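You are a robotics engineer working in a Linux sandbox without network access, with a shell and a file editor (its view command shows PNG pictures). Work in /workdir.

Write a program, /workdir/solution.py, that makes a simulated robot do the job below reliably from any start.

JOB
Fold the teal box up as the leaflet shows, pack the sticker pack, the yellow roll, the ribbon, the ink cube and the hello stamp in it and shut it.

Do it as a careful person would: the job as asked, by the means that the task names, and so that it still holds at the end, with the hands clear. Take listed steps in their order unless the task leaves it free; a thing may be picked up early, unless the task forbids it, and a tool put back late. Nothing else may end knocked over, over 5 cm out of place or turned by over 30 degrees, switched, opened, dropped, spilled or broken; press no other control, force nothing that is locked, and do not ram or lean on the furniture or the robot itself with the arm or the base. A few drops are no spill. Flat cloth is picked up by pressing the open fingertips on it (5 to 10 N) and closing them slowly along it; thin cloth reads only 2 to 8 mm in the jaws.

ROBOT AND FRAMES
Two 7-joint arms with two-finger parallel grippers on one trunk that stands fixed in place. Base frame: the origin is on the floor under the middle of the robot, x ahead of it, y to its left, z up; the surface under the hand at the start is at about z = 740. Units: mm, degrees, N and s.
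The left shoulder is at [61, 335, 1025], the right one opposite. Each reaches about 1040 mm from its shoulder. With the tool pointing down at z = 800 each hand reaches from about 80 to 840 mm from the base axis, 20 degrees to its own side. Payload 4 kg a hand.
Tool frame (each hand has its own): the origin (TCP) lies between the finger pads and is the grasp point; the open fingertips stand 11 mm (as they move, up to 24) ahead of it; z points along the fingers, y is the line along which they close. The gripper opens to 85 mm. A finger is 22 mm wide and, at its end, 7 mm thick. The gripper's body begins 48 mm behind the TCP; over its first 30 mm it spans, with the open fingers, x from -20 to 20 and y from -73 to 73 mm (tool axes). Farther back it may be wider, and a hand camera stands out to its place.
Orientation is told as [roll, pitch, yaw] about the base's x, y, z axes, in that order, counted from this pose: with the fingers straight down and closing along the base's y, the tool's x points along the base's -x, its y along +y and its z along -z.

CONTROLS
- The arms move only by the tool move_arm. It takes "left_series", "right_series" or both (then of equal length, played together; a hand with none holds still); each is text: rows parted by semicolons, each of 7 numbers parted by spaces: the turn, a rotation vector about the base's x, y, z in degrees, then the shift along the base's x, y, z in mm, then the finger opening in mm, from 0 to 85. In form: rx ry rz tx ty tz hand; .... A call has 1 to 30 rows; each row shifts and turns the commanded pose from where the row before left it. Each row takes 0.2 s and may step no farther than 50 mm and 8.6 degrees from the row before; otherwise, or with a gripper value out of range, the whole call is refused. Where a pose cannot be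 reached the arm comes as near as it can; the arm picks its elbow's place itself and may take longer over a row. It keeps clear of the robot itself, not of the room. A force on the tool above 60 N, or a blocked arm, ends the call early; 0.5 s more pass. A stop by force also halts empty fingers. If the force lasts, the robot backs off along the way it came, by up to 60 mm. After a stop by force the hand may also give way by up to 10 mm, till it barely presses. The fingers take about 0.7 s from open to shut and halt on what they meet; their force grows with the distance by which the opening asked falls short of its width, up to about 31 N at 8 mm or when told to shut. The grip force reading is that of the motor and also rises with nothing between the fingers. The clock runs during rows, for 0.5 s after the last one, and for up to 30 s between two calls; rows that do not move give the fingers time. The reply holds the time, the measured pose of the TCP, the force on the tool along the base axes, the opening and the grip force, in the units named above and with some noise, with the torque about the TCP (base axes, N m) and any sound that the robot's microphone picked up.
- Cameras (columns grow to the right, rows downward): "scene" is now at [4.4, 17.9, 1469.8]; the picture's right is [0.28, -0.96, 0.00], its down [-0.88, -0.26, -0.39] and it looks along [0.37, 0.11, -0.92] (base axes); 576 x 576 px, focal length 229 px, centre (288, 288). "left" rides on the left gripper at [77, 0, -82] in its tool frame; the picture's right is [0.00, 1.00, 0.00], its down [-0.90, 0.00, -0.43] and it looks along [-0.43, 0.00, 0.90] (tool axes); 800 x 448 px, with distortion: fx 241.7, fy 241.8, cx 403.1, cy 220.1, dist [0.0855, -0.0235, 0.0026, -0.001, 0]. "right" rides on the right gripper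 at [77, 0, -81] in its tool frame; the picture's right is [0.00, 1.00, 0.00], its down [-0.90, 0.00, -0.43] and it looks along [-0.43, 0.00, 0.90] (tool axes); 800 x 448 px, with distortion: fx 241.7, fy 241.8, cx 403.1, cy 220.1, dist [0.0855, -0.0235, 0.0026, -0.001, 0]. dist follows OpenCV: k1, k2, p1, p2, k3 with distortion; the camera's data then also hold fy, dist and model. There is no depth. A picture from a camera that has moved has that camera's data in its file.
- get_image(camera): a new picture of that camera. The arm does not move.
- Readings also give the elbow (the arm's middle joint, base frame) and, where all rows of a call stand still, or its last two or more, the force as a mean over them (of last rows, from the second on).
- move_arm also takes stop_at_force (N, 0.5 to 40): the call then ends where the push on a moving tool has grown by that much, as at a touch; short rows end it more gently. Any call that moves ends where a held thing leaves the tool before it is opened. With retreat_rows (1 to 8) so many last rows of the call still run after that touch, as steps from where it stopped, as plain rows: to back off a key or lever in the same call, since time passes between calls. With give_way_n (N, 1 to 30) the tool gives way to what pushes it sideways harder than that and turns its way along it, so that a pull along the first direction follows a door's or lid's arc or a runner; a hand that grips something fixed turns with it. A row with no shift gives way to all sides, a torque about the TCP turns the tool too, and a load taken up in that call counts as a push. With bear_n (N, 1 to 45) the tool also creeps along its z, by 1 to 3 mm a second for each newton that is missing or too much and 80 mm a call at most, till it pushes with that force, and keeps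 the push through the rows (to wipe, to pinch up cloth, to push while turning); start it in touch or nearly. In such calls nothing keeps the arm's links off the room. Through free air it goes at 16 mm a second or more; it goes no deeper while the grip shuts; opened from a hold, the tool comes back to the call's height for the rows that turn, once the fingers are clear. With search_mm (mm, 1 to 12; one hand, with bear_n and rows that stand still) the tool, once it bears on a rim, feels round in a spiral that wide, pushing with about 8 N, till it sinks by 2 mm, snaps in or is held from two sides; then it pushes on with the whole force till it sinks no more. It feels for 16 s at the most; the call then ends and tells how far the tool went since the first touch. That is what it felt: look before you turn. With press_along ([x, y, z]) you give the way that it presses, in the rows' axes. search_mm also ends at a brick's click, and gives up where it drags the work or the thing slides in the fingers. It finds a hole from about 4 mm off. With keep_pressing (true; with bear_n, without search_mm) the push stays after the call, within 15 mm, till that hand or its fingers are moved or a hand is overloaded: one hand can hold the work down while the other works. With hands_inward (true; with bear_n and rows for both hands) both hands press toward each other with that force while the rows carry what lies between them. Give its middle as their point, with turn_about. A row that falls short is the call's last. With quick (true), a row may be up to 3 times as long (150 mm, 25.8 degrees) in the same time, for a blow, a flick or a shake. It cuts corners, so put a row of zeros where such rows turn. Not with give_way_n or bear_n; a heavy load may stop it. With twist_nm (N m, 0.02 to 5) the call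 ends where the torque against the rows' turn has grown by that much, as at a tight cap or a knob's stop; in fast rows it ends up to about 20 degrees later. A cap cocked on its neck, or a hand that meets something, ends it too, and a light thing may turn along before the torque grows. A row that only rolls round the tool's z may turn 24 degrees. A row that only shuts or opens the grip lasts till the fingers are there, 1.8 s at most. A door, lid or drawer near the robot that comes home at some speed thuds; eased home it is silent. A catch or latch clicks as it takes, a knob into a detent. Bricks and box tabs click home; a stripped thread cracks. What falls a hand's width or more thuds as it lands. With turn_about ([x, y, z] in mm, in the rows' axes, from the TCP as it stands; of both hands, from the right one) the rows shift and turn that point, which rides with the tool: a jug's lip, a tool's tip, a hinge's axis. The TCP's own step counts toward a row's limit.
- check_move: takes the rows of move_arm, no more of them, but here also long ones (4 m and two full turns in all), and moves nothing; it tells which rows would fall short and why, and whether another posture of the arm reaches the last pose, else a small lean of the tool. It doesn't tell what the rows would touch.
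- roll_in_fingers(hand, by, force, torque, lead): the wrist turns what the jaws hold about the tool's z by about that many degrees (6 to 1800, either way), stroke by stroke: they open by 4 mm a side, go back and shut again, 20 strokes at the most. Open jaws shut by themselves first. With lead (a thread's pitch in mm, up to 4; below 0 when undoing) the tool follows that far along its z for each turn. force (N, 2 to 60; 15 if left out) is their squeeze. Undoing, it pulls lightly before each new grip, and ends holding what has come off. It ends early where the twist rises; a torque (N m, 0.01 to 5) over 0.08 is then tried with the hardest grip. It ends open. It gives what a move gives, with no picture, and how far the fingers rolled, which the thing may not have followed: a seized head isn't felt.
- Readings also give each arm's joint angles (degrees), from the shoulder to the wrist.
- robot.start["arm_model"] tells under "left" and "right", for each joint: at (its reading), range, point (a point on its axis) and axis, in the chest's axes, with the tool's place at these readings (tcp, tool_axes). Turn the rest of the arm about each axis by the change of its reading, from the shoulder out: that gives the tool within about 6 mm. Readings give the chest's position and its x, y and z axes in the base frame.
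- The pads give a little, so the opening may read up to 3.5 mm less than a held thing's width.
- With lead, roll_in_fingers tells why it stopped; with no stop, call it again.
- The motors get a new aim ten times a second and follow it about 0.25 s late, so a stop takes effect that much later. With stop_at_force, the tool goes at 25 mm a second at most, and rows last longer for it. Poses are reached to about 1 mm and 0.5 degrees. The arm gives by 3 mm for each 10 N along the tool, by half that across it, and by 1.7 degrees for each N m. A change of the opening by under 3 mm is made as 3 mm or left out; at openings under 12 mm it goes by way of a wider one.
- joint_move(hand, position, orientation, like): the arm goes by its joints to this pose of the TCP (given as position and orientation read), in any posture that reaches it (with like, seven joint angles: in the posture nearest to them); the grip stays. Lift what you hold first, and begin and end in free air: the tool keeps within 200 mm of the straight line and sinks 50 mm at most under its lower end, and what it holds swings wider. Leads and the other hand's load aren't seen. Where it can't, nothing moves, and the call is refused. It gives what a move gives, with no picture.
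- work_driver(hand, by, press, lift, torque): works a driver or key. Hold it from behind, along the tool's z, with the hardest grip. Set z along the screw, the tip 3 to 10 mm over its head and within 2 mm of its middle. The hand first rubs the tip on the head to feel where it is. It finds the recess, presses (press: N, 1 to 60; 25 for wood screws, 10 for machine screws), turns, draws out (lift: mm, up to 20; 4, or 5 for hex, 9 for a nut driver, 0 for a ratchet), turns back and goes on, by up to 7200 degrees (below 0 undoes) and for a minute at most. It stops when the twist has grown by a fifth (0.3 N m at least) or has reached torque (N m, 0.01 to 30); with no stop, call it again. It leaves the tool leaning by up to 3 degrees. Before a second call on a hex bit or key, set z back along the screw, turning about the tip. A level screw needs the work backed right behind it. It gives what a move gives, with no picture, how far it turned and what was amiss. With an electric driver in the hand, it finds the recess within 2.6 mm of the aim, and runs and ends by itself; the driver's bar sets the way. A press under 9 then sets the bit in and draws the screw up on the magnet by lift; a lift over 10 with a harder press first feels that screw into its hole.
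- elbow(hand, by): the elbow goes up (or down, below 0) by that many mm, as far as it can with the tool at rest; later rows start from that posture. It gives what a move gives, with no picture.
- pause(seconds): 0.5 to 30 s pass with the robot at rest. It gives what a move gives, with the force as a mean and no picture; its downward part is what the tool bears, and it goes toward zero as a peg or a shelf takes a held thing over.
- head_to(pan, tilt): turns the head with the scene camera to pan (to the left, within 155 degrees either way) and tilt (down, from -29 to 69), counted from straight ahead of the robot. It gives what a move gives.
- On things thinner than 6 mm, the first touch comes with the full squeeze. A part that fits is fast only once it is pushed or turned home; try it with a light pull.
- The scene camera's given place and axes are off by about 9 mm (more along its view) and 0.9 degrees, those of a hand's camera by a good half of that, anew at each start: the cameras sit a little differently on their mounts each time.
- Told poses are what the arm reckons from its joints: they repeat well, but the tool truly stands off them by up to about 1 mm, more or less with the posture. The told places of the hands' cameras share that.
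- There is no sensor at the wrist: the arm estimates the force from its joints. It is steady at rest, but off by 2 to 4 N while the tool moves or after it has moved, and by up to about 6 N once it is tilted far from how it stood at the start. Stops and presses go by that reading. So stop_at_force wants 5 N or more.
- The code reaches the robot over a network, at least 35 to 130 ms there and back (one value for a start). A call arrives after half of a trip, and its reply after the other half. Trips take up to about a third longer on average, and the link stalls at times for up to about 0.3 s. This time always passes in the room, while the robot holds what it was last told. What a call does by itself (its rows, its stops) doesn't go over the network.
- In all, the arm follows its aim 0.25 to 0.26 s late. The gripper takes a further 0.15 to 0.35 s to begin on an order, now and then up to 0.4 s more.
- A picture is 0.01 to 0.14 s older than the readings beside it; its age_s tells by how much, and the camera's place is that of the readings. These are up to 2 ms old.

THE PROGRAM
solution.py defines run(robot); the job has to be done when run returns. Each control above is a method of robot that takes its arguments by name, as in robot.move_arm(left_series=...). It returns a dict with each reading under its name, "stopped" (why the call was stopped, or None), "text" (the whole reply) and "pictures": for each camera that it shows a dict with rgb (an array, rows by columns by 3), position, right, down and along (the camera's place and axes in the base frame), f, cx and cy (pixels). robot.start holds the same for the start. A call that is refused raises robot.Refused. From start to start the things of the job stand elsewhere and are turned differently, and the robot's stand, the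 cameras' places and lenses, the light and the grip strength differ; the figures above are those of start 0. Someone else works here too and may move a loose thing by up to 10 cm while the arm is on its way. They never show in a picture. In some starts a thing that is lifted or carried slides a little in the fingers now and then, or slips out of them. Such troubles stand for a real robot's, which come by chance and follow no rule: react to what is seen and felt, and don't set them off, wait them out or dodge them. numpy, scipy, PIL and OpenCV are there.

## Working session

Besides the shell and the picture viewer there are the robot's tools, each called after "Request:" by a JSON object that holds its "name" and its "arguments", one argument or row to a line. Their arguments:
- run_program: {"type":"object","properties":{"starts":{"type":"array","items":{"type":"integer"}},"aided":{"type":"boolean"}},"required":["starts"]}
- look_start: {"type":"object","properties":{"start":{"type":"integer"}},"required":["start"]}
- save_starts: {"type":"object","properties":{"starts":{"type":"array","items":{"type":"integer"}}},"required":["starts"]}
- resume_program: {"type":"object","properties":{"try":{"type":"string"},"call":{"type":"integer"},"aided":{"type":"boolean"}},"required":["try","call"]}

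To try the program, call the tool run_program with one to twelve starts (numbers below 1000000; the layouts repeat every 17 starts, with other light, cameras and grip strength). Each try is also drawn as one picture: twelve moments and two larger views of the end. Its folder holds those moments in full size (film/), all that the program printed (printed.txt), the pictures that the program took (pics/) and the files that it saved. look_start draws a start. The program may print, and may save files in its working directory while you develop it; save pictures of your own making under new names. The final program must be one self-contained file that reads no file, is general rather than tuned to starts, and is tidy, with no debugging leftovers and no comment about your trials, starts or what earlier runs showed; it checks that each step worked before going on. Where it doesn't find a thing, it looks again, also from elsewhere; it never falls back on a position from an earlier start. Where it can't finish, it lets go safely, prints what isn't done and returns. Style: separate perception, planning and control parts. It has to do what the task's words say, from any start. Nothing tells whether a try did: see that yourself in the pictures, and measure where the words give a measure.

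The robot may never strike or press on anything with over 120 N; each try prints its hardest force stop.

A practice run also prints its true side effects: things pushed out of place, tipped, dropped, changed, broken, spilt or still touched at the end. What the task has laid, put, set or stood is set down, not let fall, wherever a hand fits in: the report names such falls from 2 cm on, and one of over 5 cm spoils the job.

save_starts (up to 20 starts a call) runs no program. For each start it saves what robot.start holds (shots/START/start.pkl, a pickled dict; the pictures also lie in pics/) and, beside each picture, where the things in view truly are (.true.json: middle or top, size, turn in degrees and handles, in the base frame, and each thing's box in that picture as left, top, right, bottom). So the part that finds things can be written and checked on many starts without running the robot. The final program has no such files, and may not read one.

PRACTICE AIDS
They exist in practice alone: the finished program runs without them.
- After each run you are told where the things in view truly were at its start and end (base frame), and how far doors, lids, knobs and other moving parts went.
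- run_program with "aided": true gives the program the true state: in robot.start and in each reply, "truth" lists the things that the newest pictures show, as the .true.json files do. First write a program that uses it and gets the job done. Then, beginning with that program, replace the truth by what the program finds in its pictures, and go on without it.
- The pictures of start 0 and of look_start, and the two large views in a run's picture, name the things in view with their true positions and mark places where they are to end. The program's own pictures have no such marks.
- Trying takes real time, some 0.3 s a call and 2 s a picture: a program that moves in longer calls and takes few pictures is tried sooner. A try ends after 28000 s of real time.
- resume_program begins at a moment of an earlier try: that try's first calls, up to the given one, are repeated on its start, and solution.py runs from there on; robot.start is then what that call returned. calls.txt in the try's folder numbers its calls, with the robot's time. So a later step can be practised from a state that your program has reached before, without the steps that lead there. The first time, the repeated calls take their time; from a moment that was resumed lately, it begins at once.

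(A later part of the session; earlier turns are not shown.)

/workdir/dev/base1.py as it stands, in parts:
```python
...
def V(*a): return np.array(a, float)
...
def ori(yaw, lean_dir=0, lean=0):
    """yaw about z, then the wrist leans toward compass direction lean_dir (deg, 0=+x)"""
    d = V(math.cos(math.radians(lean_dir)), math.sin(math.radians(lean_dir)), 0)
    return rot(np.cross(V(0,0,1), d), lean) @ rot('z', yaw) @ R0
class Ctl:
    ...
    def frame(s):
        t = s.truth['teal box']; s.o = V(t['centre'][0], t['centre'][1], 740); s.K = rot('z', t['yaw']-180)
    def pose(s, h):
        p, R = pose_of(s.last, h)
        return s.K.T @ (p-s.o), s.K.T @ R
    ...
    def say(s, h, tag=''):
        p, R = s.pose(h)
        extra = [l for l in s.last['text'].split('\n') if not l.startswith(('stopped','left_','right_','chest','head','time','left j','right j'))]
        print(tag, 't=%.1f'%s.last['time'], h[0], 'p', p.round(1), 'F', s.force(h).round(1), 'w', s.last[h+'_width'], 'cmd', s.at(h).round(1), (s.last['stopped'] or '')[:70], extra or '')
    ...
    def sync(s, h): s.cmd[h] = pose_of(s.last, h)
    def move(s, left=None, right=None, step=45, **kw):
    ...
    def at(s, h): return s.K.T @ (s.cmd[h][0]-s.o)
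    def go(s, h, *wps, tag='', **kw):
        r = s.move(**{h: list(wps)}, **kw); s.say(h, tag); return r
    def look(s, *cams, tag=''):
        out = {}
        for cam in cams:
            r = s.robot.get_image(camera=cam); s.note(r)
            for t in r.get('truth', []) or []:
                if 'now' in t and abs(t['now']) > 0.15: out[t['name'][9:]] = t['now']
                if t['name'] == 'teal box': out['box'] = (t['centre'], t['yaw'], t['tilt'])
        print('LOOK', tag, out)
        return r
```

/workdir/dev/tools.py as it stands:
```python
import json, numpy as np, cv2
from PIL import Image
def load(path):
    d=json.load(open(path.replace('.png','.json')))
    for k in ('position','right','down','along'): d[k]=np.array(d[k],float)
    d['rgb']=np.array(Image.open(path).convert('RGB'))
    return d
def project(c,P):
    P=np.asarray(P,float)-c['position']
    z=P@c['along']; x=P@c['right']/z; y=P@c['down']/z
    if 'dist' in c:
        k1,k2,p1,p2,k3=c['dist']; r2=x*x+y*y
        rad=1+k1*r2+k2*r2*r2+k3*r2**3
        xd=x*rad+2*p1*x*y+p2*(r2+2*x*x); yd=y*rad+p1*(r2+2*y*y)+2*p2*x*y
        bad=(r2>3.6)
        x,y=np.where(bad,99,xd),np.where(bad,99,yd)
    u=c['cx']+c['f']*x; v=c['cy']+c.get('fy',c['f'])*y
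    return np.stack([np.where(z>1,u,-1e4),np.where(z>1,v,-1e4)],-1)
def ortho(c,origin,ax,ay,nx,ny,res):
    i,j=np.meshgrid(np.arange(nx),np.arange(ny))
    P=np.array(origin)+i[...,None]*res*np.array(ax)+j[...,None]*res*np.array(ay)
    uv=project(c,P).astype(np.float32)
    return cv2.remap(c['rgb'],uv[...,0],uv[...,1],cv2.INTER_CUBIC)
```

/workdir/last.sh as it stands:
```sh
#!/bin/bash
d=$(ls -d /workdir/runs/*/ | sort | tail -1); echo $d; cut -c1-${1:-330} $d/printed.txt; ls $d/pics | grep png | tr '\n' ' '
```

View /workdir/pics/m.png

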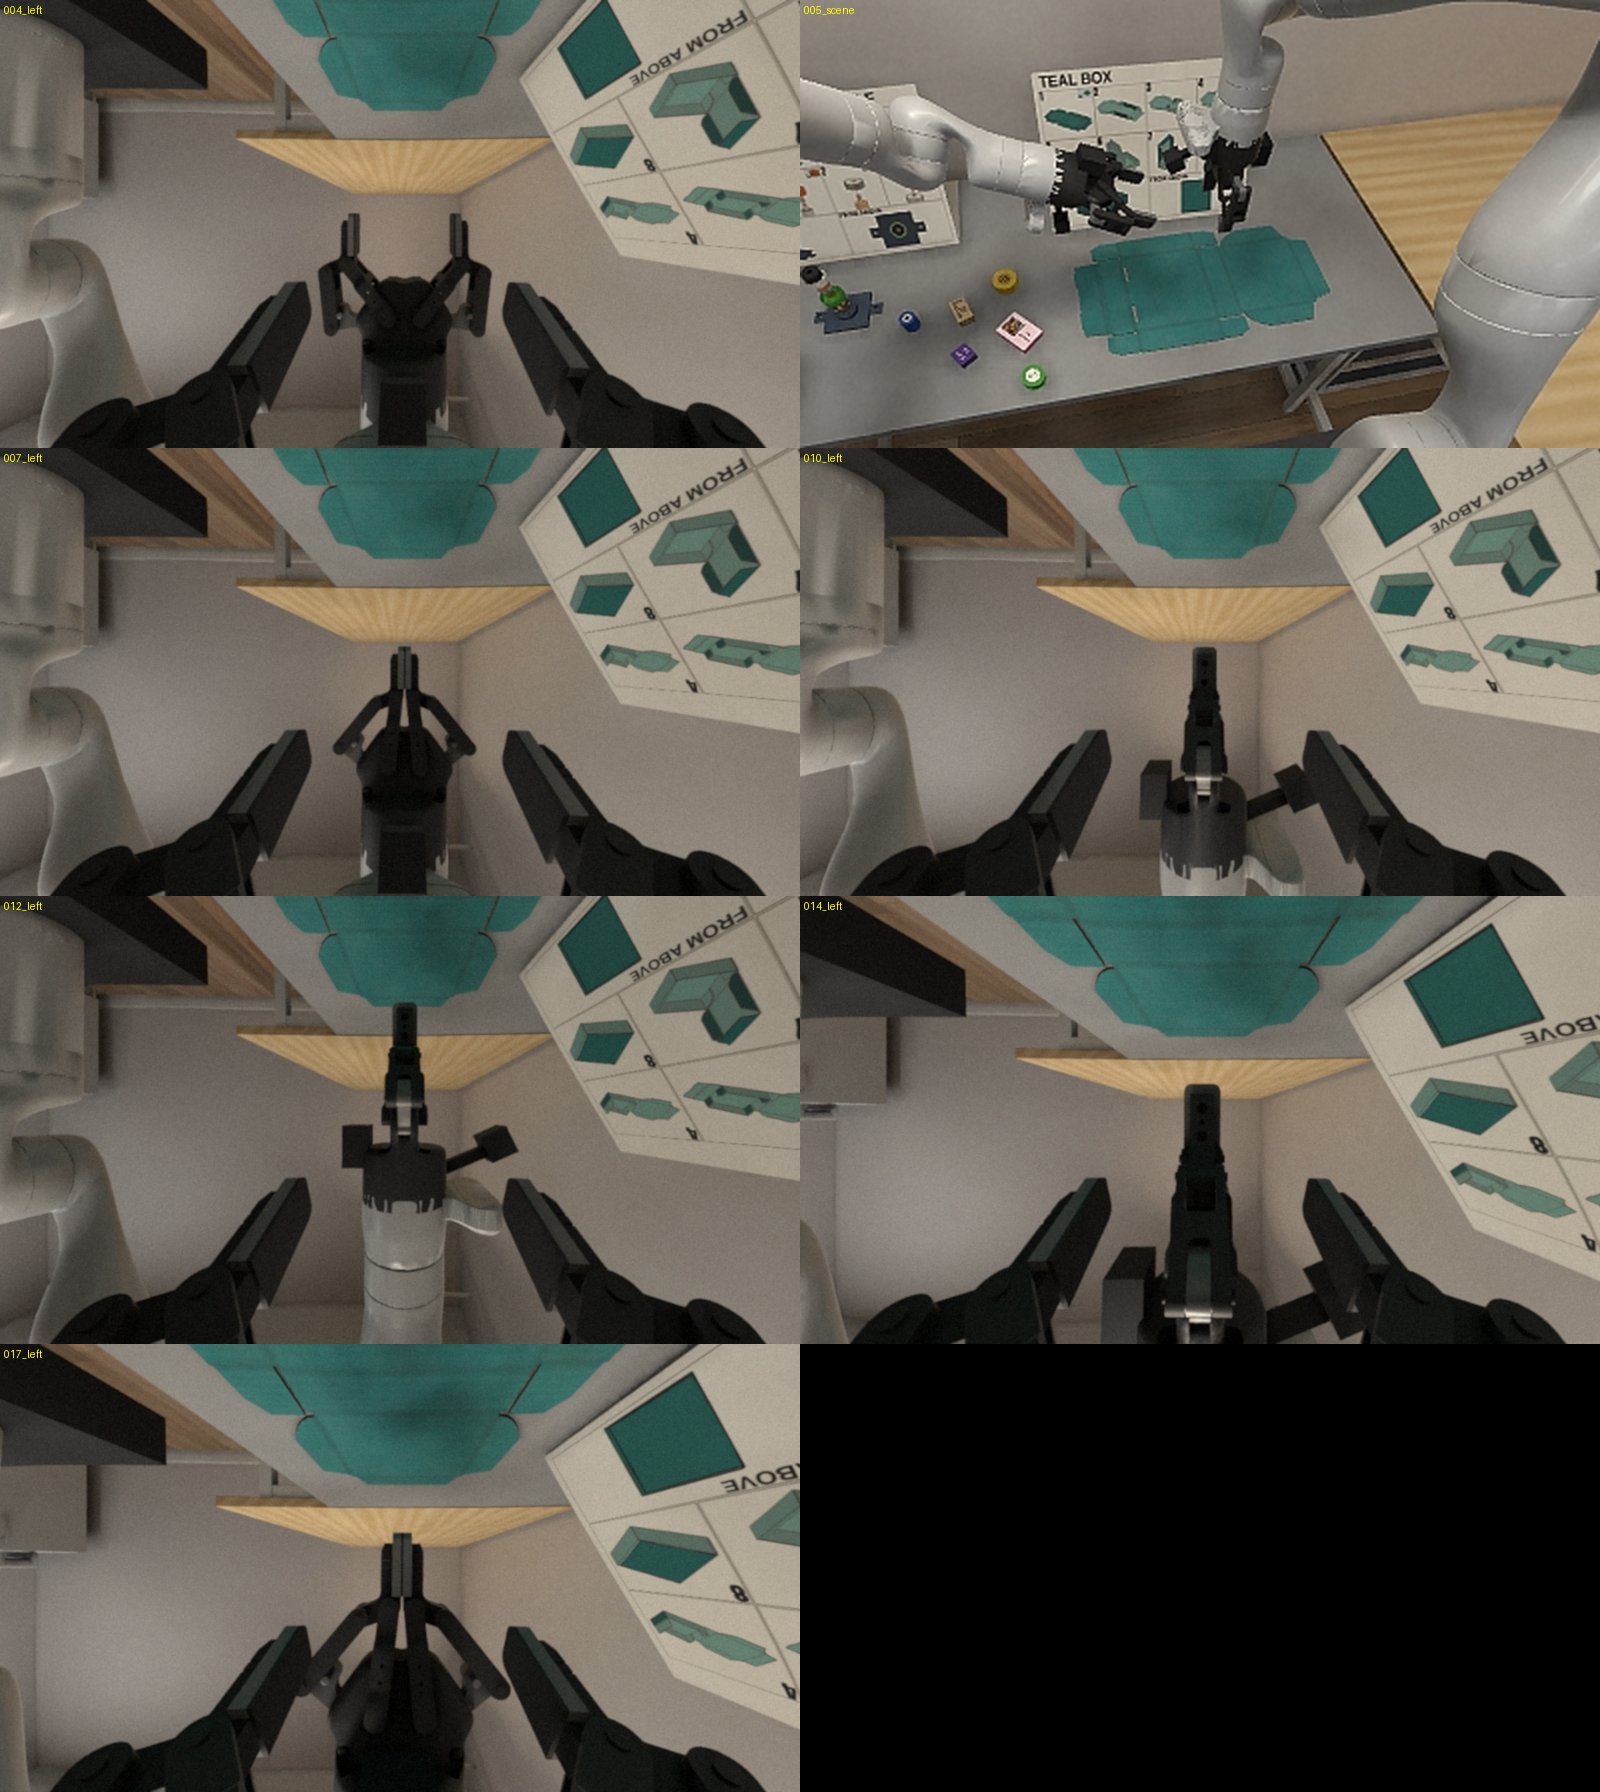

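```bash
cd /workdir; python3 -c "
import sys; sys.path.insert(0,'dev')
from tools import *
a=np.radians(-1); U=np.array([np.cos(a),np.sin(a),0]); Vv=np.array([-np.sin(a),np.cos(a),0]); Z=np.array([0,0,1.])
C=np.array([493,-213,740.])
ims=[]
for n,z in [('004',220.4),('017',140.8),('012',140.4)]:
    c=load(f'runs/010_start14/pics/{n}_left.png')
    res=1/2.5
    im=ortho(c,C-60*Vv+(z+240)*Z-105*U,U,-Z,525,700,res).copy()
    im=(255*(im/255.)**0.55).astype(np.uint8)
    for k in range(-100,101,20):
        cv2.line(im,(int((k+105)/res),0),(int((k+105)/res),700),(255,255,0),1); cv2.putText(im,str(k),(int((k+105)/res)+2,695),0,0.4,(255,0,0),1)
    for k in range(-20,241,20):
        cv2.line(im,(0,int((240-k)/res)),(525,int((240-k)/res)),(255,255,0),1); cv2.putText(im,str(k),(2,int((240-k)/res)-2),0,0.4,(255,0,0),1)
    ims.append(im)
Image.fromarray(np.hstack(ims)).save('pics/m.png')
"
```

```text
(no output)
```

View /workdir/pics/m.png

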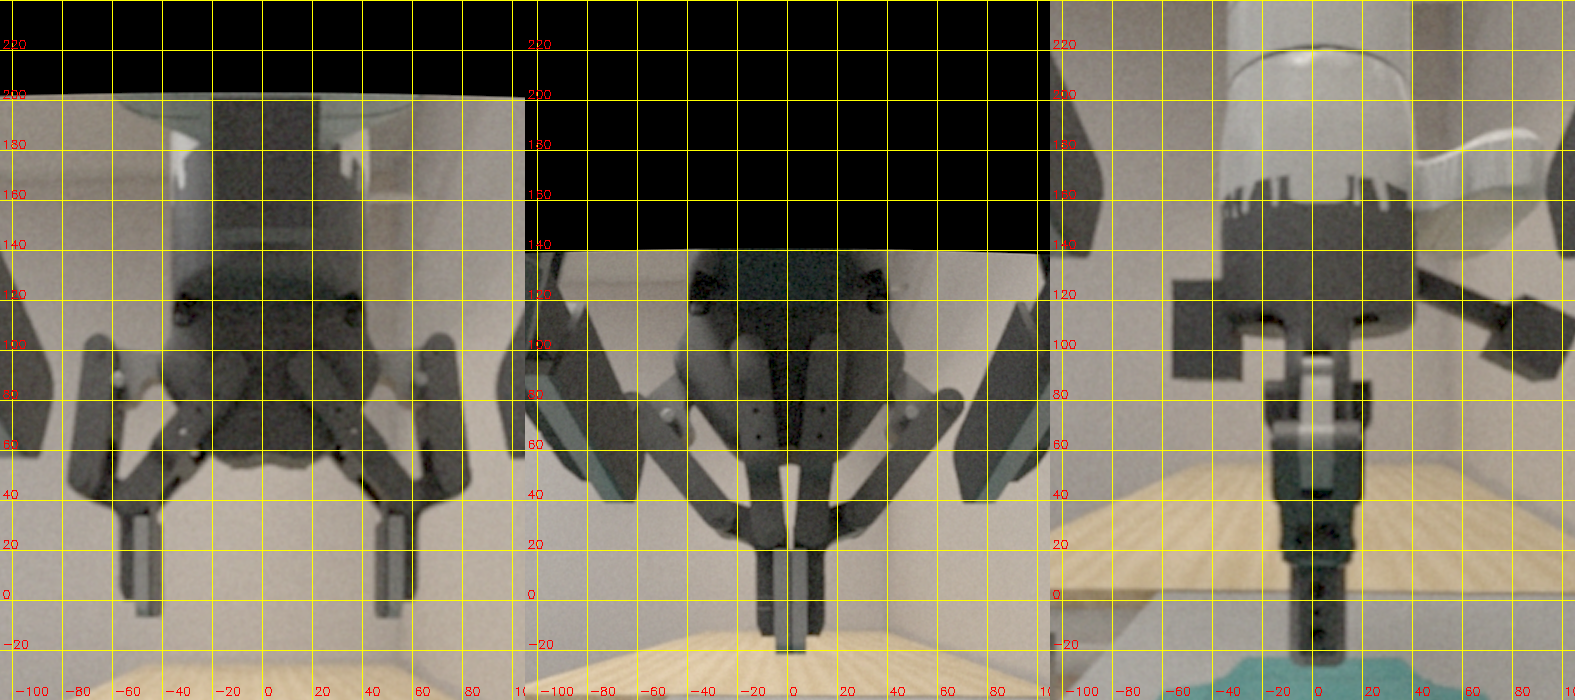

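```bash
cd /workdir; cat > dev/e1.py <<'EOF'
def ang(c, name): return c.truth['teal box '+name]['now']
def run(robot):
    c = Ctl(robot); c.frame()
    Rl = ori(90, 180, 3); Rr = ori(-90, 0, 0.5)
    c.move(left=[((-100,100,250), Rl, 85), ((-100,20,120), Rl, 85)], right=[((95,-20,250), Rr, 85), ((95,-20,120), Rr, 85)])
    c.move(left=[((-100,20,22), Rl)], right=[((95,-20,22), Rr)])
    c.say('left'); c.say('right')
    c.look('scene')
    c.go('left', ((-100,20,5), Rl), stop_at_force=5, tag='table')
    z = c.pose('left')[0][2]
    def both(l, r, tag):
        c.move(left=l+[(None,),(None,)], right=r+[(None,),(None,)]); c.say('left', tag); c.say('right', tag)
    both([((-92,20,z+0.3), Rl)], [((90,-20,14), Rr)], 'down')
    both([((-88,20,z+0.3), Rl)], [((87,-20,12), Rr)], 'near')
    both([((-88,20,z), Rl)], [((87,-20,4), Rr)], 'hold')
    push = 14
    u0 = -88.5+push
    both([((u0,20,z), Rl)], [((88.5-9,-20,4), Rr)], 'push')
    c.look('left')
    L = 45
    def arc(a): return (-86+42.5+(-L+push)*math.cos(math.radians(a)), 20, z+L*math.sin(math.radians(a)))
    for a in (5, 10, 15, 20, 25, 30, 40, 50):
        both([(arc(a),)], [], 'arc%d' % a)
        c.look('left')
        if a > 8 and ang(c, 'right side') < 2: break
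    c.go('left', (c.at('left')+V(-40,0,0),), tag='release')
    c.look('left')
EOF
sed -i '1a np.set_printoptions(suppress=True)' dev/base1.py
cat dev/base1.py dev/e1.py > solution.py
```

```text
(no output)
```

Request:
{"name": "run_program", "arguments": {
  "starts": [14],
  "aided": true
}}

```text
start 14: the program ran to its end; ended at 23 s after 27 calls; force stops 0; side effects: order is still touched; order left side is still touched; picture: runs/011_start14/film.png
truly, at the start (base frame, mm): teal box middle [493.0, -213.0, 741.0], turned 179.0 degrees; sticker pack middle [442.0, 82.0, 748.0], turned -137.0 degrees; teal box inside top [493.0, -215.0, 743.0], turned 179.0 degrees; yellow roll middle [559.0, 100.0, 751.0], turned 87.0 degrees; ribbon middle [347.0, 65.0, 749.0], turned 105.0 degrees; ink cube middle [412.0, 184.0, 749.0], turned 37.0 degrees; hello stamp middle [506.0, 185.0, 750.0], turned -159.0 degrees; black thumb nut middle [550.0, 400.0, 867.0], turned -90.0 degrees; white drive gear middle [550.0, 400.0, 853.0], turned -90.0 degrees; orange collar middle [550.0, 400.0, 841.0], turned -90.0 degrees; new roller middle [500.0, 280.0, 754.0], turned -90.0 degrees; ball bearing middle [550.0, 400.0, 829.0], turned -90.0 degrees; brass sleeve middle [550.0, 400.0, 815.0], turned -90.0 degrees; green guide wheel middle [550.0, 400.0, 801.0], turned -90.0 degrees; worn roller middle [550.0, 400.0, 782.0], turned -90.0 degrees; teal box front wall middle [494.0, -109.0, 741.0], turned to -0.0 degrees (shut 90.0, open 0.0)
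truly, at the end (base frame, mm): teal box middle [503.0, -214.0, 741.0], turned 179.0 degrees; sticker pack middle [442.0, 82.0, 748.0], turned -137.0 degrees; teal box inside top [503.0, -216.0, 743.0], turned 179.0 degrees; yellow roll middle [559.0, 100.0, 751.0], turned 87.0 degrees; ribbon middle [347.0, 65.0, 749.0], turned 105.0 degrees; ink cube middle [412.0, 184.0, 749.0], turned 37.0 degrees; hello stamp middle [506.0, 185.0, 750.0], turned -159.0 degrees; teal box left side middle [613.0, -217.0, 741.0], turned to -0.1 degrees (shut 90.0, open 0.0); teal box right side middle [394.0, -212.0, 744.0], turned to 5.8 degrees (shut 90.0, open 0.0); teal box left back ear middle [610.0, -320.0, 742.0], turned to 0.2 degrees (shut 90.0, open 0.0); teal box right front ear middle [397.0, -105.0, 744.0], turned to -0.0 degrees (shut 90.0, open 0.0); teal box back wall middle [501.0, -319.0, 742.0], turned to 0.0 degrees (shut 90.0, open 0.0); teal box left front ear middle [615.0, -110.0, 742.0], turned to 0.1 degrees (shut 90.0, open 0.0); teal box right back ear middle [392.0, -316.0, 744.0], turned to 0.0 degrees (shut 90.0, open 0.0); teal box front wall middle [505.0, -110.0, 742.0], turned to 0.1 degrees (shut 90.0, open 0.0); teal box wall top middle [506.0, -84.0, 742.0], turned to -0.0 degrees (shut 90.0, open 0.0)
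truly, parts that move: teal box front wall turns from 90 (shut) to 0 (open) degrees: -0 at the start, -0 to 0.1 on the way, 0.1 at the end; teal box right side turns from 90 (shut) to 0 (open) degrees: 0 at the start, 0 to 14.1 on the way, 5.8 at the end; teal box left side turns from 90 (shut) to 0 (open) degrees: 0 at the start, -0.1 to 4.1 on the way, -0.1 at the end; teal box left back ear turns from 90 (shut) to 0 (open) degrees: 0 at the start, 0 to 0.2 on the way, 0.2 at the end; teal box right front ear turns from 90 (shut) to 0 (open) degrees: -0 at the start, -0 to -0 on the way, -0 at the end; teal box right back ear turns from 90 (shut) to 0 (open) degrees: 0 at the start, 0 to 0 on the way, 0 at the end; teal box back wall turns from 90 (shut) to 0 (open) degrees: -0 at the start, -0 to 1.3 on the way, 0 at the end; teal box left front ear turns from 90 (shut) to 0 (open) degrees: -0 at the start, -0 to 0.1 on the way, 0.1 at the end
 [-74.4  20.   17.2]  
arc5 t=12.7 r p [ 86.1 -20.2  12.6] F [ 7.3 -3.8  8.7] w 86.4 cmd [ 79.5 -20.    4. ]  
LOOK  {'box': ([499.0, -214.0, 741.0], 179.0, 0), 'right side': 3.0, 'left back ear': 0.2}
arc10 t=14.1 l p [-81.8  18.8  19.4] F [-9.3  2.4 -2.1] w 85.6 cmd [-74.   20.   21.1]  
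arc10 t=14.1 r p [ 85.9 -20.2  12.6] F [ 7.  -3.8  9. ] w 86.8 cmd [ 79.5 -20.    4. ]  
LOOK  {'box': ([500.0, -214.0, 742.0], 179.0, 1), 'right side': 4.5, 'left side': 0.6, 'left back ear': 0.2, 'back wall': 0.2}
arc15 t=15.4 l p [-81.   18.6  22.6] F [-10.5   1.8  -1. ] w 85.6 cmd [-73.4  20.   24.9]  
arc15 t=15.4 r p [ 85.8 -20.3  12.8] F [ 7.2 -4.   9.5] w 86.8 cmd [ 79.5 -20.    4. ]  
LOOK  {'box': ([500.0, -214.0, 743.0], 179.0, 1), 'right side': 6.0, 'left side': 1.2, 'left back ear': 0.2, 'back wall': 0.4}
arc20 t=16.8 l p [-80.2  18.4  26.5] F [-9.8  1.9 -1.5] w 85.6 cmd [-72.6  20.   28.7]  
arc20 t=16.8 r p [ 85.4 -20.2  13.2] F [ 6.8 -4.5 10. ] w 86.4 cmd [ 79.5 -20.    4. ]  
LOOK  {'box': ([500.0, -214.0, 744.0], 179.0, 2), 'right side': 7.7, 'left side': 1.9, 'left back ear': 0.2, 'back wall': 0.7}
arc25 t=18.1 l p [-79.9  18.6  29.6] F [-9.7  2.1 -1.9] w 85.6 cmd [-71.6  20.   32.3]  
arc25 t=18.1 r p [ 85.2 -20.2  13.3] F [ 6.4 -4.4 10.7] w 86.4 cmd [ 79.5 -20.    4. ]  
LOOK  {'box': ([501.0, -214.0, 745.0], 179.0, 2), 'right side': 9.3, 'left side': 2.4, 'left back ear': 0.2, 'back wall': 0.8}
arc30 t=19.5 l p [-78.5  19.   33. ] F [-11.5   3.   -1.5] w 85.6 cmd [-70.3  20.   35.8]  
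arc30 t=19.5 r p [ 85.2 -20.2  13.6] F [ 6.5 -4.5 11. ] w 86.4 cmd [ 79.5 -20.    4. ]  
LOOK  {'box': ([502.0, -214.0, 746.0], 179.0, 3), 'right side': 10.6, 'left side': 3.0, 'left back ear': 0.2, 'back wall': 1.0}
arc40 t=20.8 l p [-76.   19.3  39.5] F [-12.4   2.4  -1. ] w 85.6 cmd [-67.2  20.   42.2]  
arc40 t=20.8 r p [ 84.7 -20.1  13.8] F [ 6.  -4.4 11.9] w 86.0 cmd [ 79.5 -20.    4. ]  
LOOK  {'box': ([503.0, -214.0, 748.0], 179.0, 4), 'right side': 14.1, 'left side': 4.1, 'left back ear': 0.2, 'back wall': 1.3}
arc50 t=22.1 l p [-63.9  19.2  47.8] F [-0.3  0.1  0.2] w 85.2 cmd [-63.4  20.   47.8]  
arc50 t=22.1 r p [ 84.6 -20.4  12.6] F [ 3.2 -3.9 10.7] w 86.4 cmd [ 79.5 -20.    4. ]  
LOOK  {'box': ([503.0, -214.0, 741.0], 179.0, 0), 'right side': 5.8, 'left back ear': 0.2}
release t=23.1 l p [-104.    20.3   47.7] F [ 0.6  1.  -0.3] w 85.2 cmd [-103.4   20.    47.8]  
LOOK  {'box': ([503.0, -214.0, 741.0], 179.0, 0), 'right side': 5.8, 'left back ear': 0.2}
```

```bash
cd /workdir; cat > dev/e3.py <<'EOF'
def ang(c, name): return c.truth['teal box '+name]['now']
def run(robot):
    c = Ctl(robot); c.look('left'); c.frame()
    c.move(left=[(c.at('left')+V(0,0,40),)], right=[(c.at('right')+V(0,0,40),)])
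    c.sync('left'); c.sync('right')
    Rl = ori(90, 180, 10); Rr = ori(-270, -90, 20)
    Rr = ori(-90, -90, 25)
    c.move(left=[((-160,20,60), Rl, 0)], right=[((10,-40,60), Rr, 30)])
    c.move(left=[((-160,20,40), Rl, 0)], right=[((10,-40,33), Rr, 30)])
    c.go('right', *[(None,)]*10, bear_n=30, press_along=(0,0,-1), keep_pressing=True, tag='bear')
    c.look('right'); c.frame()
    f = V(0,7,24)
    if (Rl @ f)[0] < (Rl @ V(0,-7,24))[0]: f = V(0,-7,24)
    def at(u, z, R=Rl): return (V(u,20,z) - R @ f, R)
    L = 45
    def arc(a, push): return at(-86-L*math.cos(math.radians(a))+push, max(2.8, L*math.sin(math.radians(a))-5))
    c.go('left', at(-140, 2.8), arc(6, 5), (None,), (None,), tag='in')
    c.look('right')
    for a in (15, 25, 40, 60):
        c.go('left', arc(a-5, 5), arc(a, 5), (None,), (None,), tag='arc%d' % a)
        c.look('right')
    c.go('left', (c.at('left')+V(-40,0,0),), tag='release')
    c.look('right')
    for u in (-105, -90, -80, -70, -60):
        c.go('left', at(-140, 25), at(u-10, 25), at(u, 25), (None,), (None,), tag='u%d' % u)
        c.look('right')
        c.go('left', at(-140, 25), tag='release')
        c.look('right')
    robot.pause(seconds=20)
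    c.look('right', 'scene')
EOF
cat dev/base1.py dev/e3.py > solution.py; tail -3 runs/011_start14/calls.txt
```

```text
25 22.3 s get_image
26 23.1 s move_arm
27 23.2 s get_image
```

Request:
{"name": "resume_program", "arguments": {
  "try": "011_start14",
  "call": 27,
  "aided": true
}}

```text
start 14: the program ran to its end; ended at 76 s after 41 calls; force stops 0; side effects: order is still touched; picture: runs/012_start14/film.png
truly, at the start (base frame, mm): teal box middle [493.0, -213.0, 741.0], turned 179.0 degrees; sticker pack middle [442.0, 82.0, 748.0], turned -137.0 degrees; teal box inside top [493.0, -215.0, 743.0], turned 179.0 degrees; yellow roll middle [559.0, 100.0, 751.0], turned 87.0 degrees; ribbon middle [347.0, 65.0, 749.0], turned 105.0 degrees; ink cube middle [412.0, 184.0, 749.0], turned 37.0 degrees; hello stamp middle [506.0, 185.0, 750.0], turned -159.0 degrees; black thumb nut middle [550.0, 400.0, 867.0], turned -90.0 degrees; white drive gear middle [550.0, 400.0, 853.0], turned -90.0 degrees; orange collar middle [550.0, 400.0, 841.0], turned -90.0 degrees; new roller middle [500.0, 280.0, 754.0], turned -90.0 degrees; ball bearing middle [550.0, 400.0, 829.0], turned -90.0 degrees; brass sleeve middle [550.0, 400.0, 815.0], turned -90.0 degrees; green guide wheel middle [550.0, 400.0, 801.0], turned -90.0 degrees; worn roller middle [550.0, 400.0, 782.0], turned -90.0 degrees; teal box front wall middle [494.0, -109.0, 741.0], turned to -0.0 degrees (shut 90.0, open 0.0)
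truly, at the end (base frame, mm): teal box middle [503.0, -214.0, 741.0], turned 179.0 degrees; sticker pack middle [442.0, 82.0, 748.0], turned -137.0 degrees; teal box inside top [503.0, -216.0, 743.0], turned 179.0 degrees; yellow roll middle [559.0, 100.0, 751.0], turned 87.0 degrees; ribbon middle [347.0, 65.0, 749.0], turned 105.0 degrees; ink cube middle [412.0, 184.0, 749.0], turned 37.0 degrees; hello stamp middle [506.0, 185.0, 750.0], turned -159.0 degrees; teal box right side middle [396.0, -212.0, 751.0], turned to 25.3 degrees (shut 90.0, open 0.0); teal box back wall middle [501.0, -318.0, 741.0], turned to 0.2 degrees (shut 90.0, open 0.0); teal box right front ear middle [399.0, -105.0, 751.0], turned to -0.0 degrees (shut 90.0, open 0.0); teal box left side middle [612.0, -216.0, 742.0], turned to 0.1 degrees (shut 90.0, open 0.0); teal box left back ear middle [610.0, -320.0, 742.0], turned to 0.2 degrees (shut 90.0, open 0.0); teal box right back ear middle [394.0, -316.0, 751.0], turned to 0.0 degrees (shut 90.0, open 0.0); teal box front wall middle [505.0, -110.0, 742.0], turned to 0.1 degrees (shut 90.0, open 0.0); teal box lid middle [499.0, -417.0, 742.0], turned to -0.2 degrees (shut 90.0, open 0.0); teal box wall top middle [506.0, -84.0, 742.0], turned to -0.0 degrees (shut 90.0, open 0.0)
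truly, parts that move: teal box front wall turns from 90 (shut) to 0 (open) degrees: -0 at the start, -0 to 0.1 on the way, 0.1 at the end; teal box right side turns from 90 (shut) to 0 (open) degrees: 0 at the start, 0 to 56.7 on the way, 25.3 at the end; teal box left side turns from 90 (shut) to 0 (open) degrees: 0 at the start, -0.1 to 4.1 on the way, 0.1 at the end; teal box left back ear turns from 90 (shut) to 0 (open) degrees: 0 at the start, 0 to 0.2 on the way, 0.2 at the end; teal box right front ear turns from 90 (shut) to 0 (open) degrees: -0 at the start, -0 to -0 on the way, -0 at the end; teal box right back ear turns from 90 (shut) to 0 (open) degrees: 0 at the start, 0 to 0 on the way, 0 at the end; teal box back wall turns from 90 (shut) to 0 (open) degrees: -0 at the start, -0 to 1.3 on the way, 0.2 at the end; teal box left front ear turns from 90 (shut) to 0 (open) degrees: -0 at the start, -0 to 0.1 on the way, 0.1 at the end
 0), 'right side': 56.7, 'back wall': 0.2, 'left back ear': 0.2}
release t=38.5 l p [-155.6   20.1   56.6] F [-0.2  1.2 -0.1] w 0.0 cmd [-154.6   20.    56.4]  
LOOK  {'box': ([503.0, -214.0, 741.0], 179.0, 0), 'right side': 25.4, 'back wall': 0.2, 'left back ear': 0.2}
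u-105 t=40.2 l p [-117.    20.2   47.5] F [-0.9  0.3 -0.8] w 0.0 cmd [-116.1   20.    47.4]  
LOOK  {'box': ([503.0, -214.0, 741.0], 179.0, 0), 'right side': 25.4, 'back wall': 0.2, 'left back ear': 0.2}
release t=41.9 l p [-151.1   19.9   46.7] F [-0.5  0.5  1.2] w 0.0 cmd [-151.1   20.    47.4]  
LOOK  {'box': ([503.0, -214.0, 741.0], 179.0, 0), 'right side': 25.4, 'back wall': 0.2, 'left back ear': 0.2}
u-90 t=43.8 l p [-100.8   20.1   46.8] F [-0.4  0.6 -0.9] w 0.0 cmd [-101.1   20.    47.4]  
LOOK  {'box': ([503.0, -214.0, 741.0], 179.0, 0), 'right side': 25.4, 'back wall': 0.2, 'left back ear': 0.2, 'lid': -0.2}
release t=45.0 l p [-150.5   19.9   47.6] F [-0.   0.4  0. ] w 0.0 cmd [-151.1   20.    47.4]  
LOOK  {'box': ([503.0, -214.0, 741.0], 179.0, 0), 'right side': 25.4, 'back wall': 0.2, 'left back ear': 0.2, 'lid': -0.2}
u-80 t=46.9 l p [-90.8  20.   46.8] F [-0.5  0.2 -0.1] w 0.0 cmd [-91.1  20.   47.4]  
LOOK  {'box': ([503.0, -214.0, 741.0], 179.0, 0), 'right side': 25.4, 'back wall': 0.2, 'left back ear': 0.2, 'lid': -0.2}
release t=48.2 l p [-150.9   20.    47.4] F [-1.3  0.4 -0.5] w 0.0 cmd [-151.1   20.    47.4]  
LOOK  {'box': ([503.0, -214.0, 741.0], 179.0, 0), 'right side': 25.4, 'back wall': 0.2, 'left back ear': 0.2, 'lid': -0.2}
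u-70 t=50.1 l p [-81.   20.2  47. ] F [-0.5  0.3 -0.4] w 0.0 cmd [-81.1  20.   47.4]  
LOOK  {'box': ([503.0, -214.0, 741.0], 179.0, 0), 'right side': 25.4, 'back wall': 0.2, 'left back ear': 0.2}
release t=51.4 l p [-150.7   20.2   47.1] F [-0.7  0.9 -0.5] w 0.0 cmd [-151.1   20.    47.4]  
LOOK  {'box': ([503.0, -214.0, 741.0], 179.0, 0), 'right side': 25.4, 'back wall': 0.2, 'left back ear': 0.2, 'lid': -0.2}
u-60 t=53.3 l p [-70.6  20.   46.9] F [-0.9 -0.4  0.2] w 0.0 cmd [-71.1  20.   47.4]  
LOOK  {'box': ([503.0, -214.0, 741.0], 179.0, 0), 'right side': 25.4, 'back wall': 0.2, 'left back ear': 0.2}
release t=54.6 l p [-151.2   20.3   47.1] F [ 0.4 -0.4 -0.8] w 0.0 cmd [-151.1   20.    47.4]  
LOOK  {'box': ([503.0, -214.0, 741.0], 179.0, 0), 'right side': 25.4, 'back wall': 0.2, 'left back ear': 0.2, 'lid': -0.2}
LOOK  {'box': ([503.0, -214.0, 741.0], 179.0, 0), 'right side': 25.3, 'back wall': 0.2, 'left back ear': 0.2, 'lid': -0.2}
```

```bash
cd /workdir; ./last.sh 200
```

```text
/workdir/runs/012_start14/
LOOK  {'box': ([503.0, -214.0, 741.0], 179.0, 0), 'right side': 5.8, 'left back ear': 0.2}
bear t=29.7 r p [ 10.9 -40.3  27.5] F [-4.  -1.7 29.1] w 32.0 cmd [ 10. -40.  33.]  
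LOOK  {'box': ([502.0, -214.0, 741.0], 179.0, 0), 'right side': 5.8, 'left back ear': 0.2}
in t=31.3 l p [-140.1   20.7   25.1] F [-4.1  1.8  0.4] w 0.0 cmd [-136.8   20.    25.2]  
LOOK  {'box': ([502.0, -214.0, 741.0], 179.0, 0), 'right side': 6.3, 'back wall': 0.2, 'left back ear': 0.2}
arc15 t=32.8 l p [-139.5   20.8   28. ] F [-6.3  2.7 -1.8] w 0.0 cmd [-135.5   20.    29.1]  
LOOK  {'box': ([502.0, -214.0, 741.0], 179.0, 0), 'right side': 9.9, 'back wall': 0.2, 'left back ear': 0.2}
arc25 t=34.3 l p [-137.9   20.5   34. ] F [-6.9  2.6 -1.6] w 0.0 cmd [-132.8   20.    36.4]  
LOOK  {'box': ([502.0, -214.0, 741.0], 179.0, 0), 'right side': 17.9, 'back wall': 0.2, 'left back ear': 0.2}
arc40 t=35.9 l p [-133.    20.6   43.9] F [-7.7  2.3 -2.2] w 0.0 cmd [-126.5   20.    46.3]  
LOOK  {'box': ([503.0, -214.0, 741.0], 179.0, 0), 'right side': 32.5, 'back wall': 0.2, 'left back ear': 0.2}
arc60 t=37.4 l p [-119.8   20.3   57.1] F [-7.8  4.4  2.6] w 0.0 cmd [-114.6   20.    56.4]  
LOOK  {'box': ([503.0, -214.0, 741.0], 179.0, 0), 'right side': 56.7, 'back wall': 0.2, 'left back ear': 0.2}
release t=38.5 l p [-155.6   20.1   56.6] F [-0.2  1.2 -0.1] w 0.0 cmd [-154.6   20.    56.4]  
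LOOK  {'box': ([503.0, -214.0, 741.0], 179.0, 0), 'right side': 25.4, 'back wall': 0.2, 'left back ear': 0.2}
u-105 t=40.2 l p [-117.    20.2   47.5] F [-0.9  0.3 -0.8] w 0.0 cmd [-116.1   20.    47.4]  
LOOK  {'box': ([503.0, -214.0, 741.0], 179.0, 0), 'right side': 25.4, 'back wall': 0.2, 'left back ear': 0.2}
release t=41.9 l p [-151.1   19.9   46.7] F [-0.5  0.5  1.2] w 0.0 cmd [-151.1   20.    47.4]  
LOOK  {'box': ([503.0, -214.0, 741.0], 179.0, 0), 'right side': 25.4, 'back wall': 0.2, 'left back ear': 0.2}
u-90 t=43.8 l p [-100.8   20.1   46.8] F [-0.4  0.6 -0.9] w 0.0 cmd [-101.1   20.    47.4]  
LOOK  {'box': ([503.0, -214.0, 741.0], 179.0, 0), 'right side': 25.4, 'back wall': 0.2, 'left back ear': 0.2, 'lid': -0.2}
release t=45.0 l p [-150.5   19.9   47.6] F [-0.   0.4  0. ] w 0.0 cmd [-151.1   20.    47.4]  
LOOK  {'box': ([503.0, -214.0, 741.0], 179.0, 0), 'right side': 25.4, 'back wall': 0.2, 'left back ear': 0.2, 'lid': -0.2}
u-80 t=46.9 l p [-90.8  20.   46.8] F [-0.5  0.2 -0.1] w 0.0 cmd [-91.1  20.   47.4]  
LOOK  {'box': ([503.0, -214.0, 741.0], 179.0, 0), 'right side': 25.4, 'back wall': 0.2, 'left back ear': 0.2, 'lid': -0.2}
release t=48.2 l p [-150.9   20.    47.4] F [-1.3  0.4 -0.5] w 0.0 cmd [-151.1   20.    47.4]  
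LOOK  {'box': ([503.0, -214.0, 741.0], 179.0, 0), 'right side': 25.4, 'back wall': 0.2, 'left back ear': 0.2, 'lid': -0.2}
u-70 t=50.1 l p [-81.   20.2  47. ] F [-0.5  0.3 -0.4] w 0.0 cmd [-81.1  20.   47.4]  
LOOK  {'box': ([503.0, -214.0, 741.0], 179.0, 0), 'right side': 25.4, 'back wall': 0.2, 'left back ear': 0.2}
release t=51.4 l p [-150.7   20.2   47.1] F [-0.7  0.9 -0.5] w 0.0 cmd [-151.1   20.    47.4]  
LOOK  {'box': ([503.0, -214.0, 741.0], 179.0, 0), 'right side': 25.4, 'back wall': 0.2, 'left back ear': 0.2, 'lid': -0.2}
u-60 t=53.3 l p [-70.6  20.   46.9] F [-0.9 -0.4  0.2] w 0.0 cmd [-71.1  20.   47.4]  
LOOK  {'box': ([503.0, -214.0, 741.0], 179.0, 0), 'right side': 25.4, 'back wall': 0.2, 'left back ear': 0.2}
release t=54.6 l p [-151.2   20.3   47.1] F [ 0.4 -0.4 -0.8] w 0.0 cmd [-151.1   20.    47.4]  
LOOK  {'box': ([503.0, -214.0, 741.0], 179.0, 0), 'right side': 25.4, 'back wall': 0.2, 'left back ear': 0.2, 'lid': -0.2}
LOOK  {'box': ([503.0, -214.0, 741.0], 179.0, 0), 'right side': 25.3, 'back wall': 0.2, 'left back ear': 0.2, 'lid': -0.2}
032_left.png 033_left.png 039_right.png 041_right.png 044_right.png 046_right.png 048_right.png 051_right.png 053_right.png 055_right.png 057_right.png 060_right.png 062_right.png 064_right.png 066_right.png 069_right.png 071_right.png 073_right.png 075_right.png 078_right.png 079_scene.png 
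```

```bash
cd /workdir; python3 - <<'EOF'
s=open('/workdir/dev/base1.py').read()
s=s.replace("abs(t['now']) > 0.15: out[t['name'][9:]] = t['now']","abs(t['now']) > 0.6: out[t['name'][9:]] = t['now']")
s=s.replace("print('LOOK', tag, out)","print('LOOK', tag, ' '.join('%s=%s' % (k.replace('right ','R').replace('left ','L').replace(' ','_'), v) for k, v in sorted(out.items())))")
s=s.replace("out['box'] = (t['centre'], t['yaw'], t['tilt'])","out['box'] = '%d,%d,%d/%d/%d' % (*t['centre'], t['yaw'], t['tilt'])")
s=s.replace("r = s.move(**{h: list(wps)}, **kw); s.say(h, tag); return r","""r = s.move(**{h: list(wps)}, **kw)
        if tag or r['stopped'] or 'out of reach' in r['text']: s.say(h, tag)
        return r""")
open('/workdir/dev/base1.py','w').write(s)
EOF
cat > dev/e3.py <<'EOF'
def run(robot):
    c = Ctl(robot); c.look('right'); c.frame()
    Rl = ori(90, 180, 10)
    f = V(0,7,24)
    if (Rl @ f)[0] < (Rl @ V(0,-7,24))[0]: f = V(0,-7,24)
    def at(u, z, R=Rl): return (V(u,20,z) - R @ f, R)
    L = 45
    def arc(a, push=0, r=38): return at(-86-r*math.cos(math.radians(a))+push, 1.5+r*math.sin(math.radians(a)))
    for top in (75, 95, 110, 125, 140):
        c.go('left', at(-150, 12), at(-125, 14), *[arc(a) for a in range(35, top+1, 5)], (None,), (None,), tag='arc%d' % top)
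        c.look('right')
        c.go('left', *[arc(a) for a in range(top, 39, -10)], at(-150, 22))
        c.look('right')
EOF
cat dev/base1.py dev/e3.py > solution.py; tail -3 runs/012_start14/calls.txt
```

```text
66 75.4 s pause
67 75.5 s get_image
68 75.6 s get_image
```

Request:
{"name": "resume_program", "arguments": {
  "try": "012_start14",
  "call": 68,
  "aided": true
}}

```text
start 14: the program ran to its end; ended at 112 s after 21 calls; force stops 0; side effects: order is still touched; picture: runs/013_start14/film.png
truly, at the start (base frame, mm): teal box middle [493.0, -213.0, 741.0], turned 179.0 degrees; sticker pack middle [442.0, 82.0, 748.0], turned -137.0 degrees; teal box inside top [493.0, -215.0, 743.0], turned 179.0 degrees; yellow roll middle [559.0, 100.0, 751.0], turned 87.0 degrees; ribbon middle [347.0, 65.0, 749.0], turned 105.0 degrees; ink cube middle [412.0, 184.0, 749.0], turned 37.0 degrees; hello stamp middle [506.0, 185.0, 750.0], turned -159.0 degrees; black thumb nut middle [550.0, 400.0, 867.0], turned -90.0 degrees; white drive gear middle [550.0, 400.0, 853.0], turned -90.0 degrees; orange collar middle [550.0, 400.0, 841.0], turned -90.0 degrees; new roller middle [500.0, 280.0, 754.0], turned -90.0 degrees; ball bearing middle [550.0, 400.0, 829.0], turned -90.0 degrees; brass sleeve middle [550.0, 400.0, 815.0], turned -90.0 degrees; green guide wheel middle [550.0, 400.0, 801.0], turned -90.0 degrees; worn roller middle [550.0, 400.0, 782.0], turned -90.0 degrees; teal box front wall middle [494.0, -109.0, 741.0], turned to -0.0 degrees (shut 90.0, open 0.0)
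truly, at the end (base frame, mm): teal box middle [504.0, -214.0, 741.0], turned 179.0 degrees; sticker pack middle [442.0, 82.0, 748.0], turned -137.0 degrees; teal box inside top [504.0, -216.0, 743.0], turned 179.0 degrees; ribbon middle [347.0, 65.0, 749.0], turned 105.0 degrees; ink cube middle [412.0, 184.0, 749.0], turned 37.0 degrees; hello stamp middle [506.0, 185.0, 750.0], turned -159.0 degrees; teal box back wall middle [502.0, -318.0, 741.0], turned to 0.3 degrees (shut 90.0, open 0.0); teal box right side middle [411.0, -212.0, 763.0], turned to 72.9 degrees (shut 90.0, open 0.0); teal box left side middle [613.0, -216.0, 742.0], turned to 0.1 degrees (shut 90.0, open 0.0); teal box right front ear middle [413.0, -105.0, 763.0], turned to -1.3 degrees (shut 90.0, open 0.0); teal box left back ear middle [611.0, -320.0, 742.0], turned to 0.3 degrees (shut 90.0, open 0.0); teal box right back ear middle [408.0, -316.0, 763.0], turned to -1.3 degrees (shut 90.0, open 0.0); teal box front wall middle [506.0, -110.0, 742.0], turned to 0.0 degrees (shut 90.0, open 0.0); teal box lid middle [500.0, -417.0, 742.0], turned to -0.3 degrees (shut 90.0, open 0.0); teal box wall top middle [507.0, -84.0, 742.0], turned to -0.0 degrees (shut 90.0, open 0.0); teal box left front ear middle [615.0, -109.0, 742.0], turned to 0.1 degrees (shut 90.0, open 0.0)
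truly, parts that move: teal box front wall turns from 90 (shut) to 0 (open) degrees: -0 at the start, -0 to 0.1 on the way, 0 at the end; teal box left side turns from 90 (shut) to 0 (open) degrees: -0.1 at the start, -0.1 to 0.1 on the way, 0.1 at the end; teal box right side turns from 90 (shut) to 0 (open) degrees: 5.8 at the start, 5.8 to 135.3 on the way, 72.9 at the end; teal box left back ear turns from 90 (shut) to 0 (open) degrees: 0.2 at the start, 0.2 to 0.3 on the way, 0.3 at the end; teal box right front ear turns from 90 (shut) to 0 (open) degrees: -0 at the start, -1.7 to -0 on the way, -1.3 at the end; teal box back wall turns from 90 (shut) to 0 (open) degrees: 0 at the start, 0 to 0.3 on the way, 0.3 at the end; teal box left front ear turns from 90 (shut) to 0 (open) degrees: 0.1 at the start, 0.1 to 0.1 on the way, 0.1 at the end; teal box right back ear turns from 90 (shut) to 0 (open) degrees: 0 at the start, -1.7 to 0 on the way, -1.3 at the end
LOOK  box=503,-214,741/179/0 Rside=25.3
arc75 t=79.0 l p [-111.7   19.4   61.9] F [-7.1  1.8  2.8] w 0.0 cmd [-106.9   20.    60.6]  
LOOK  box=503,-214,741/179/0 Rside=69.6
LOOK  box=503,-214,741/179/0 Rside=34.2
arc95 t=85.0 l p [-96.1  19.7  60.1] F [-4.8  0.7 -0.9] w 0.0 cmd [-93.7  20.   61.8]  
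LOOK  box=504,-214,741/179/0 Rside=96.5
LOOK  box=504,-214,741/179/0 Rside=48.8
arc110 t=92.1 l p [-85.8  19.4  59. ] F [-4.   0.9  0.1] w 0.0 cmd [-84.1  20.   59.6]  
LOOK  box=504,-214,741/179/0 Rside=109.6
LOOK  box=504,-214,741/179/0 Rside=56.7
arc125 t=100.2 l p [-76.   19.1  54.7] F [-4.3  1.3  2.1] w 0.0 cmd [-75.3  20.   55. ]  
LOOK  box=504,-214,741/179/0 Rside=123.3
LOOK  box=504,-214,741/179/0 Rside=64.9
arc140 t=108.9 l p [-69.4  18.8  49.8] F [-5.2  0.2  4.8] w 0.0 cmd [-68.   20.   48.3]  
LOOK  box=504,-214,741/179/0 Rback_ear=-1.7 Rfront_ear=-1.7 Rside=135.3
LOOK  box=504,-214,741/179/0 Rback_ear=-1.3 Rfront_ear=-1.3 Rside=72.9
```

```bash
cd /workdir; cat > dev/e3.py <<'EOF'
def run(robot):
    c = Ctl(robot); c.look('right'); c.frame()
    c.move(left=[(c.at('left')+V(0,0,10),)], right=[(c.at('right')+V(0,0,20),)])
    c.sync('left'); c.sync('right')
    Rr = ori(-90, -60, 30)
    c.go('right', ((55,-50,45), Rr, 0), ((55,-50,32), Rr, 0))
    c.go('right', *[(None,)]*10, bear_n=25, press_along=(0,0,-1), keep_pressing=True, tag='bear')
    Rl = ori(90, 180, 10)
    f = V(0,7,24)
    if (Rl @ f)[0] < (Rl @ V(0,-7,24))[0]: f = V(0,-7,24)
    def at(u, z, R=Rl): return (V(u,20,z) - R @ f, R)
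    def arc(a, r=38): return at(-86-r*math.cos(math.radians(a))-2*math.sin(math.radians(a)), 1.5+r*math.sin(math.radians(a))-2*math.cos(math.radians(a)))
    c.go('left', at(-150, 30), at(-110, 30), arc(70))
    for top, wait in ((150, 0), (150, 15), (165, 0), (175, 0), (185, 0)):
        c.go('left', *[arc(a) for a in range(70, top+1, 5)], (None,), (None,), tag='arc%d' % top)
        if wait:
            for i in range(2): c.go('left', *[(None,)]*30)
        c.look('right')
        c.go('left', *[arc(a) for a in range(top, 69, -10)], arc(65))
        c.look('right')
    c.look('scene')
EOF
cat dev/base1.py dev/e3.py > solution.py; tail -1 runs/013_start14/calls.txt
```

```text
89 112.3 s get_image
```

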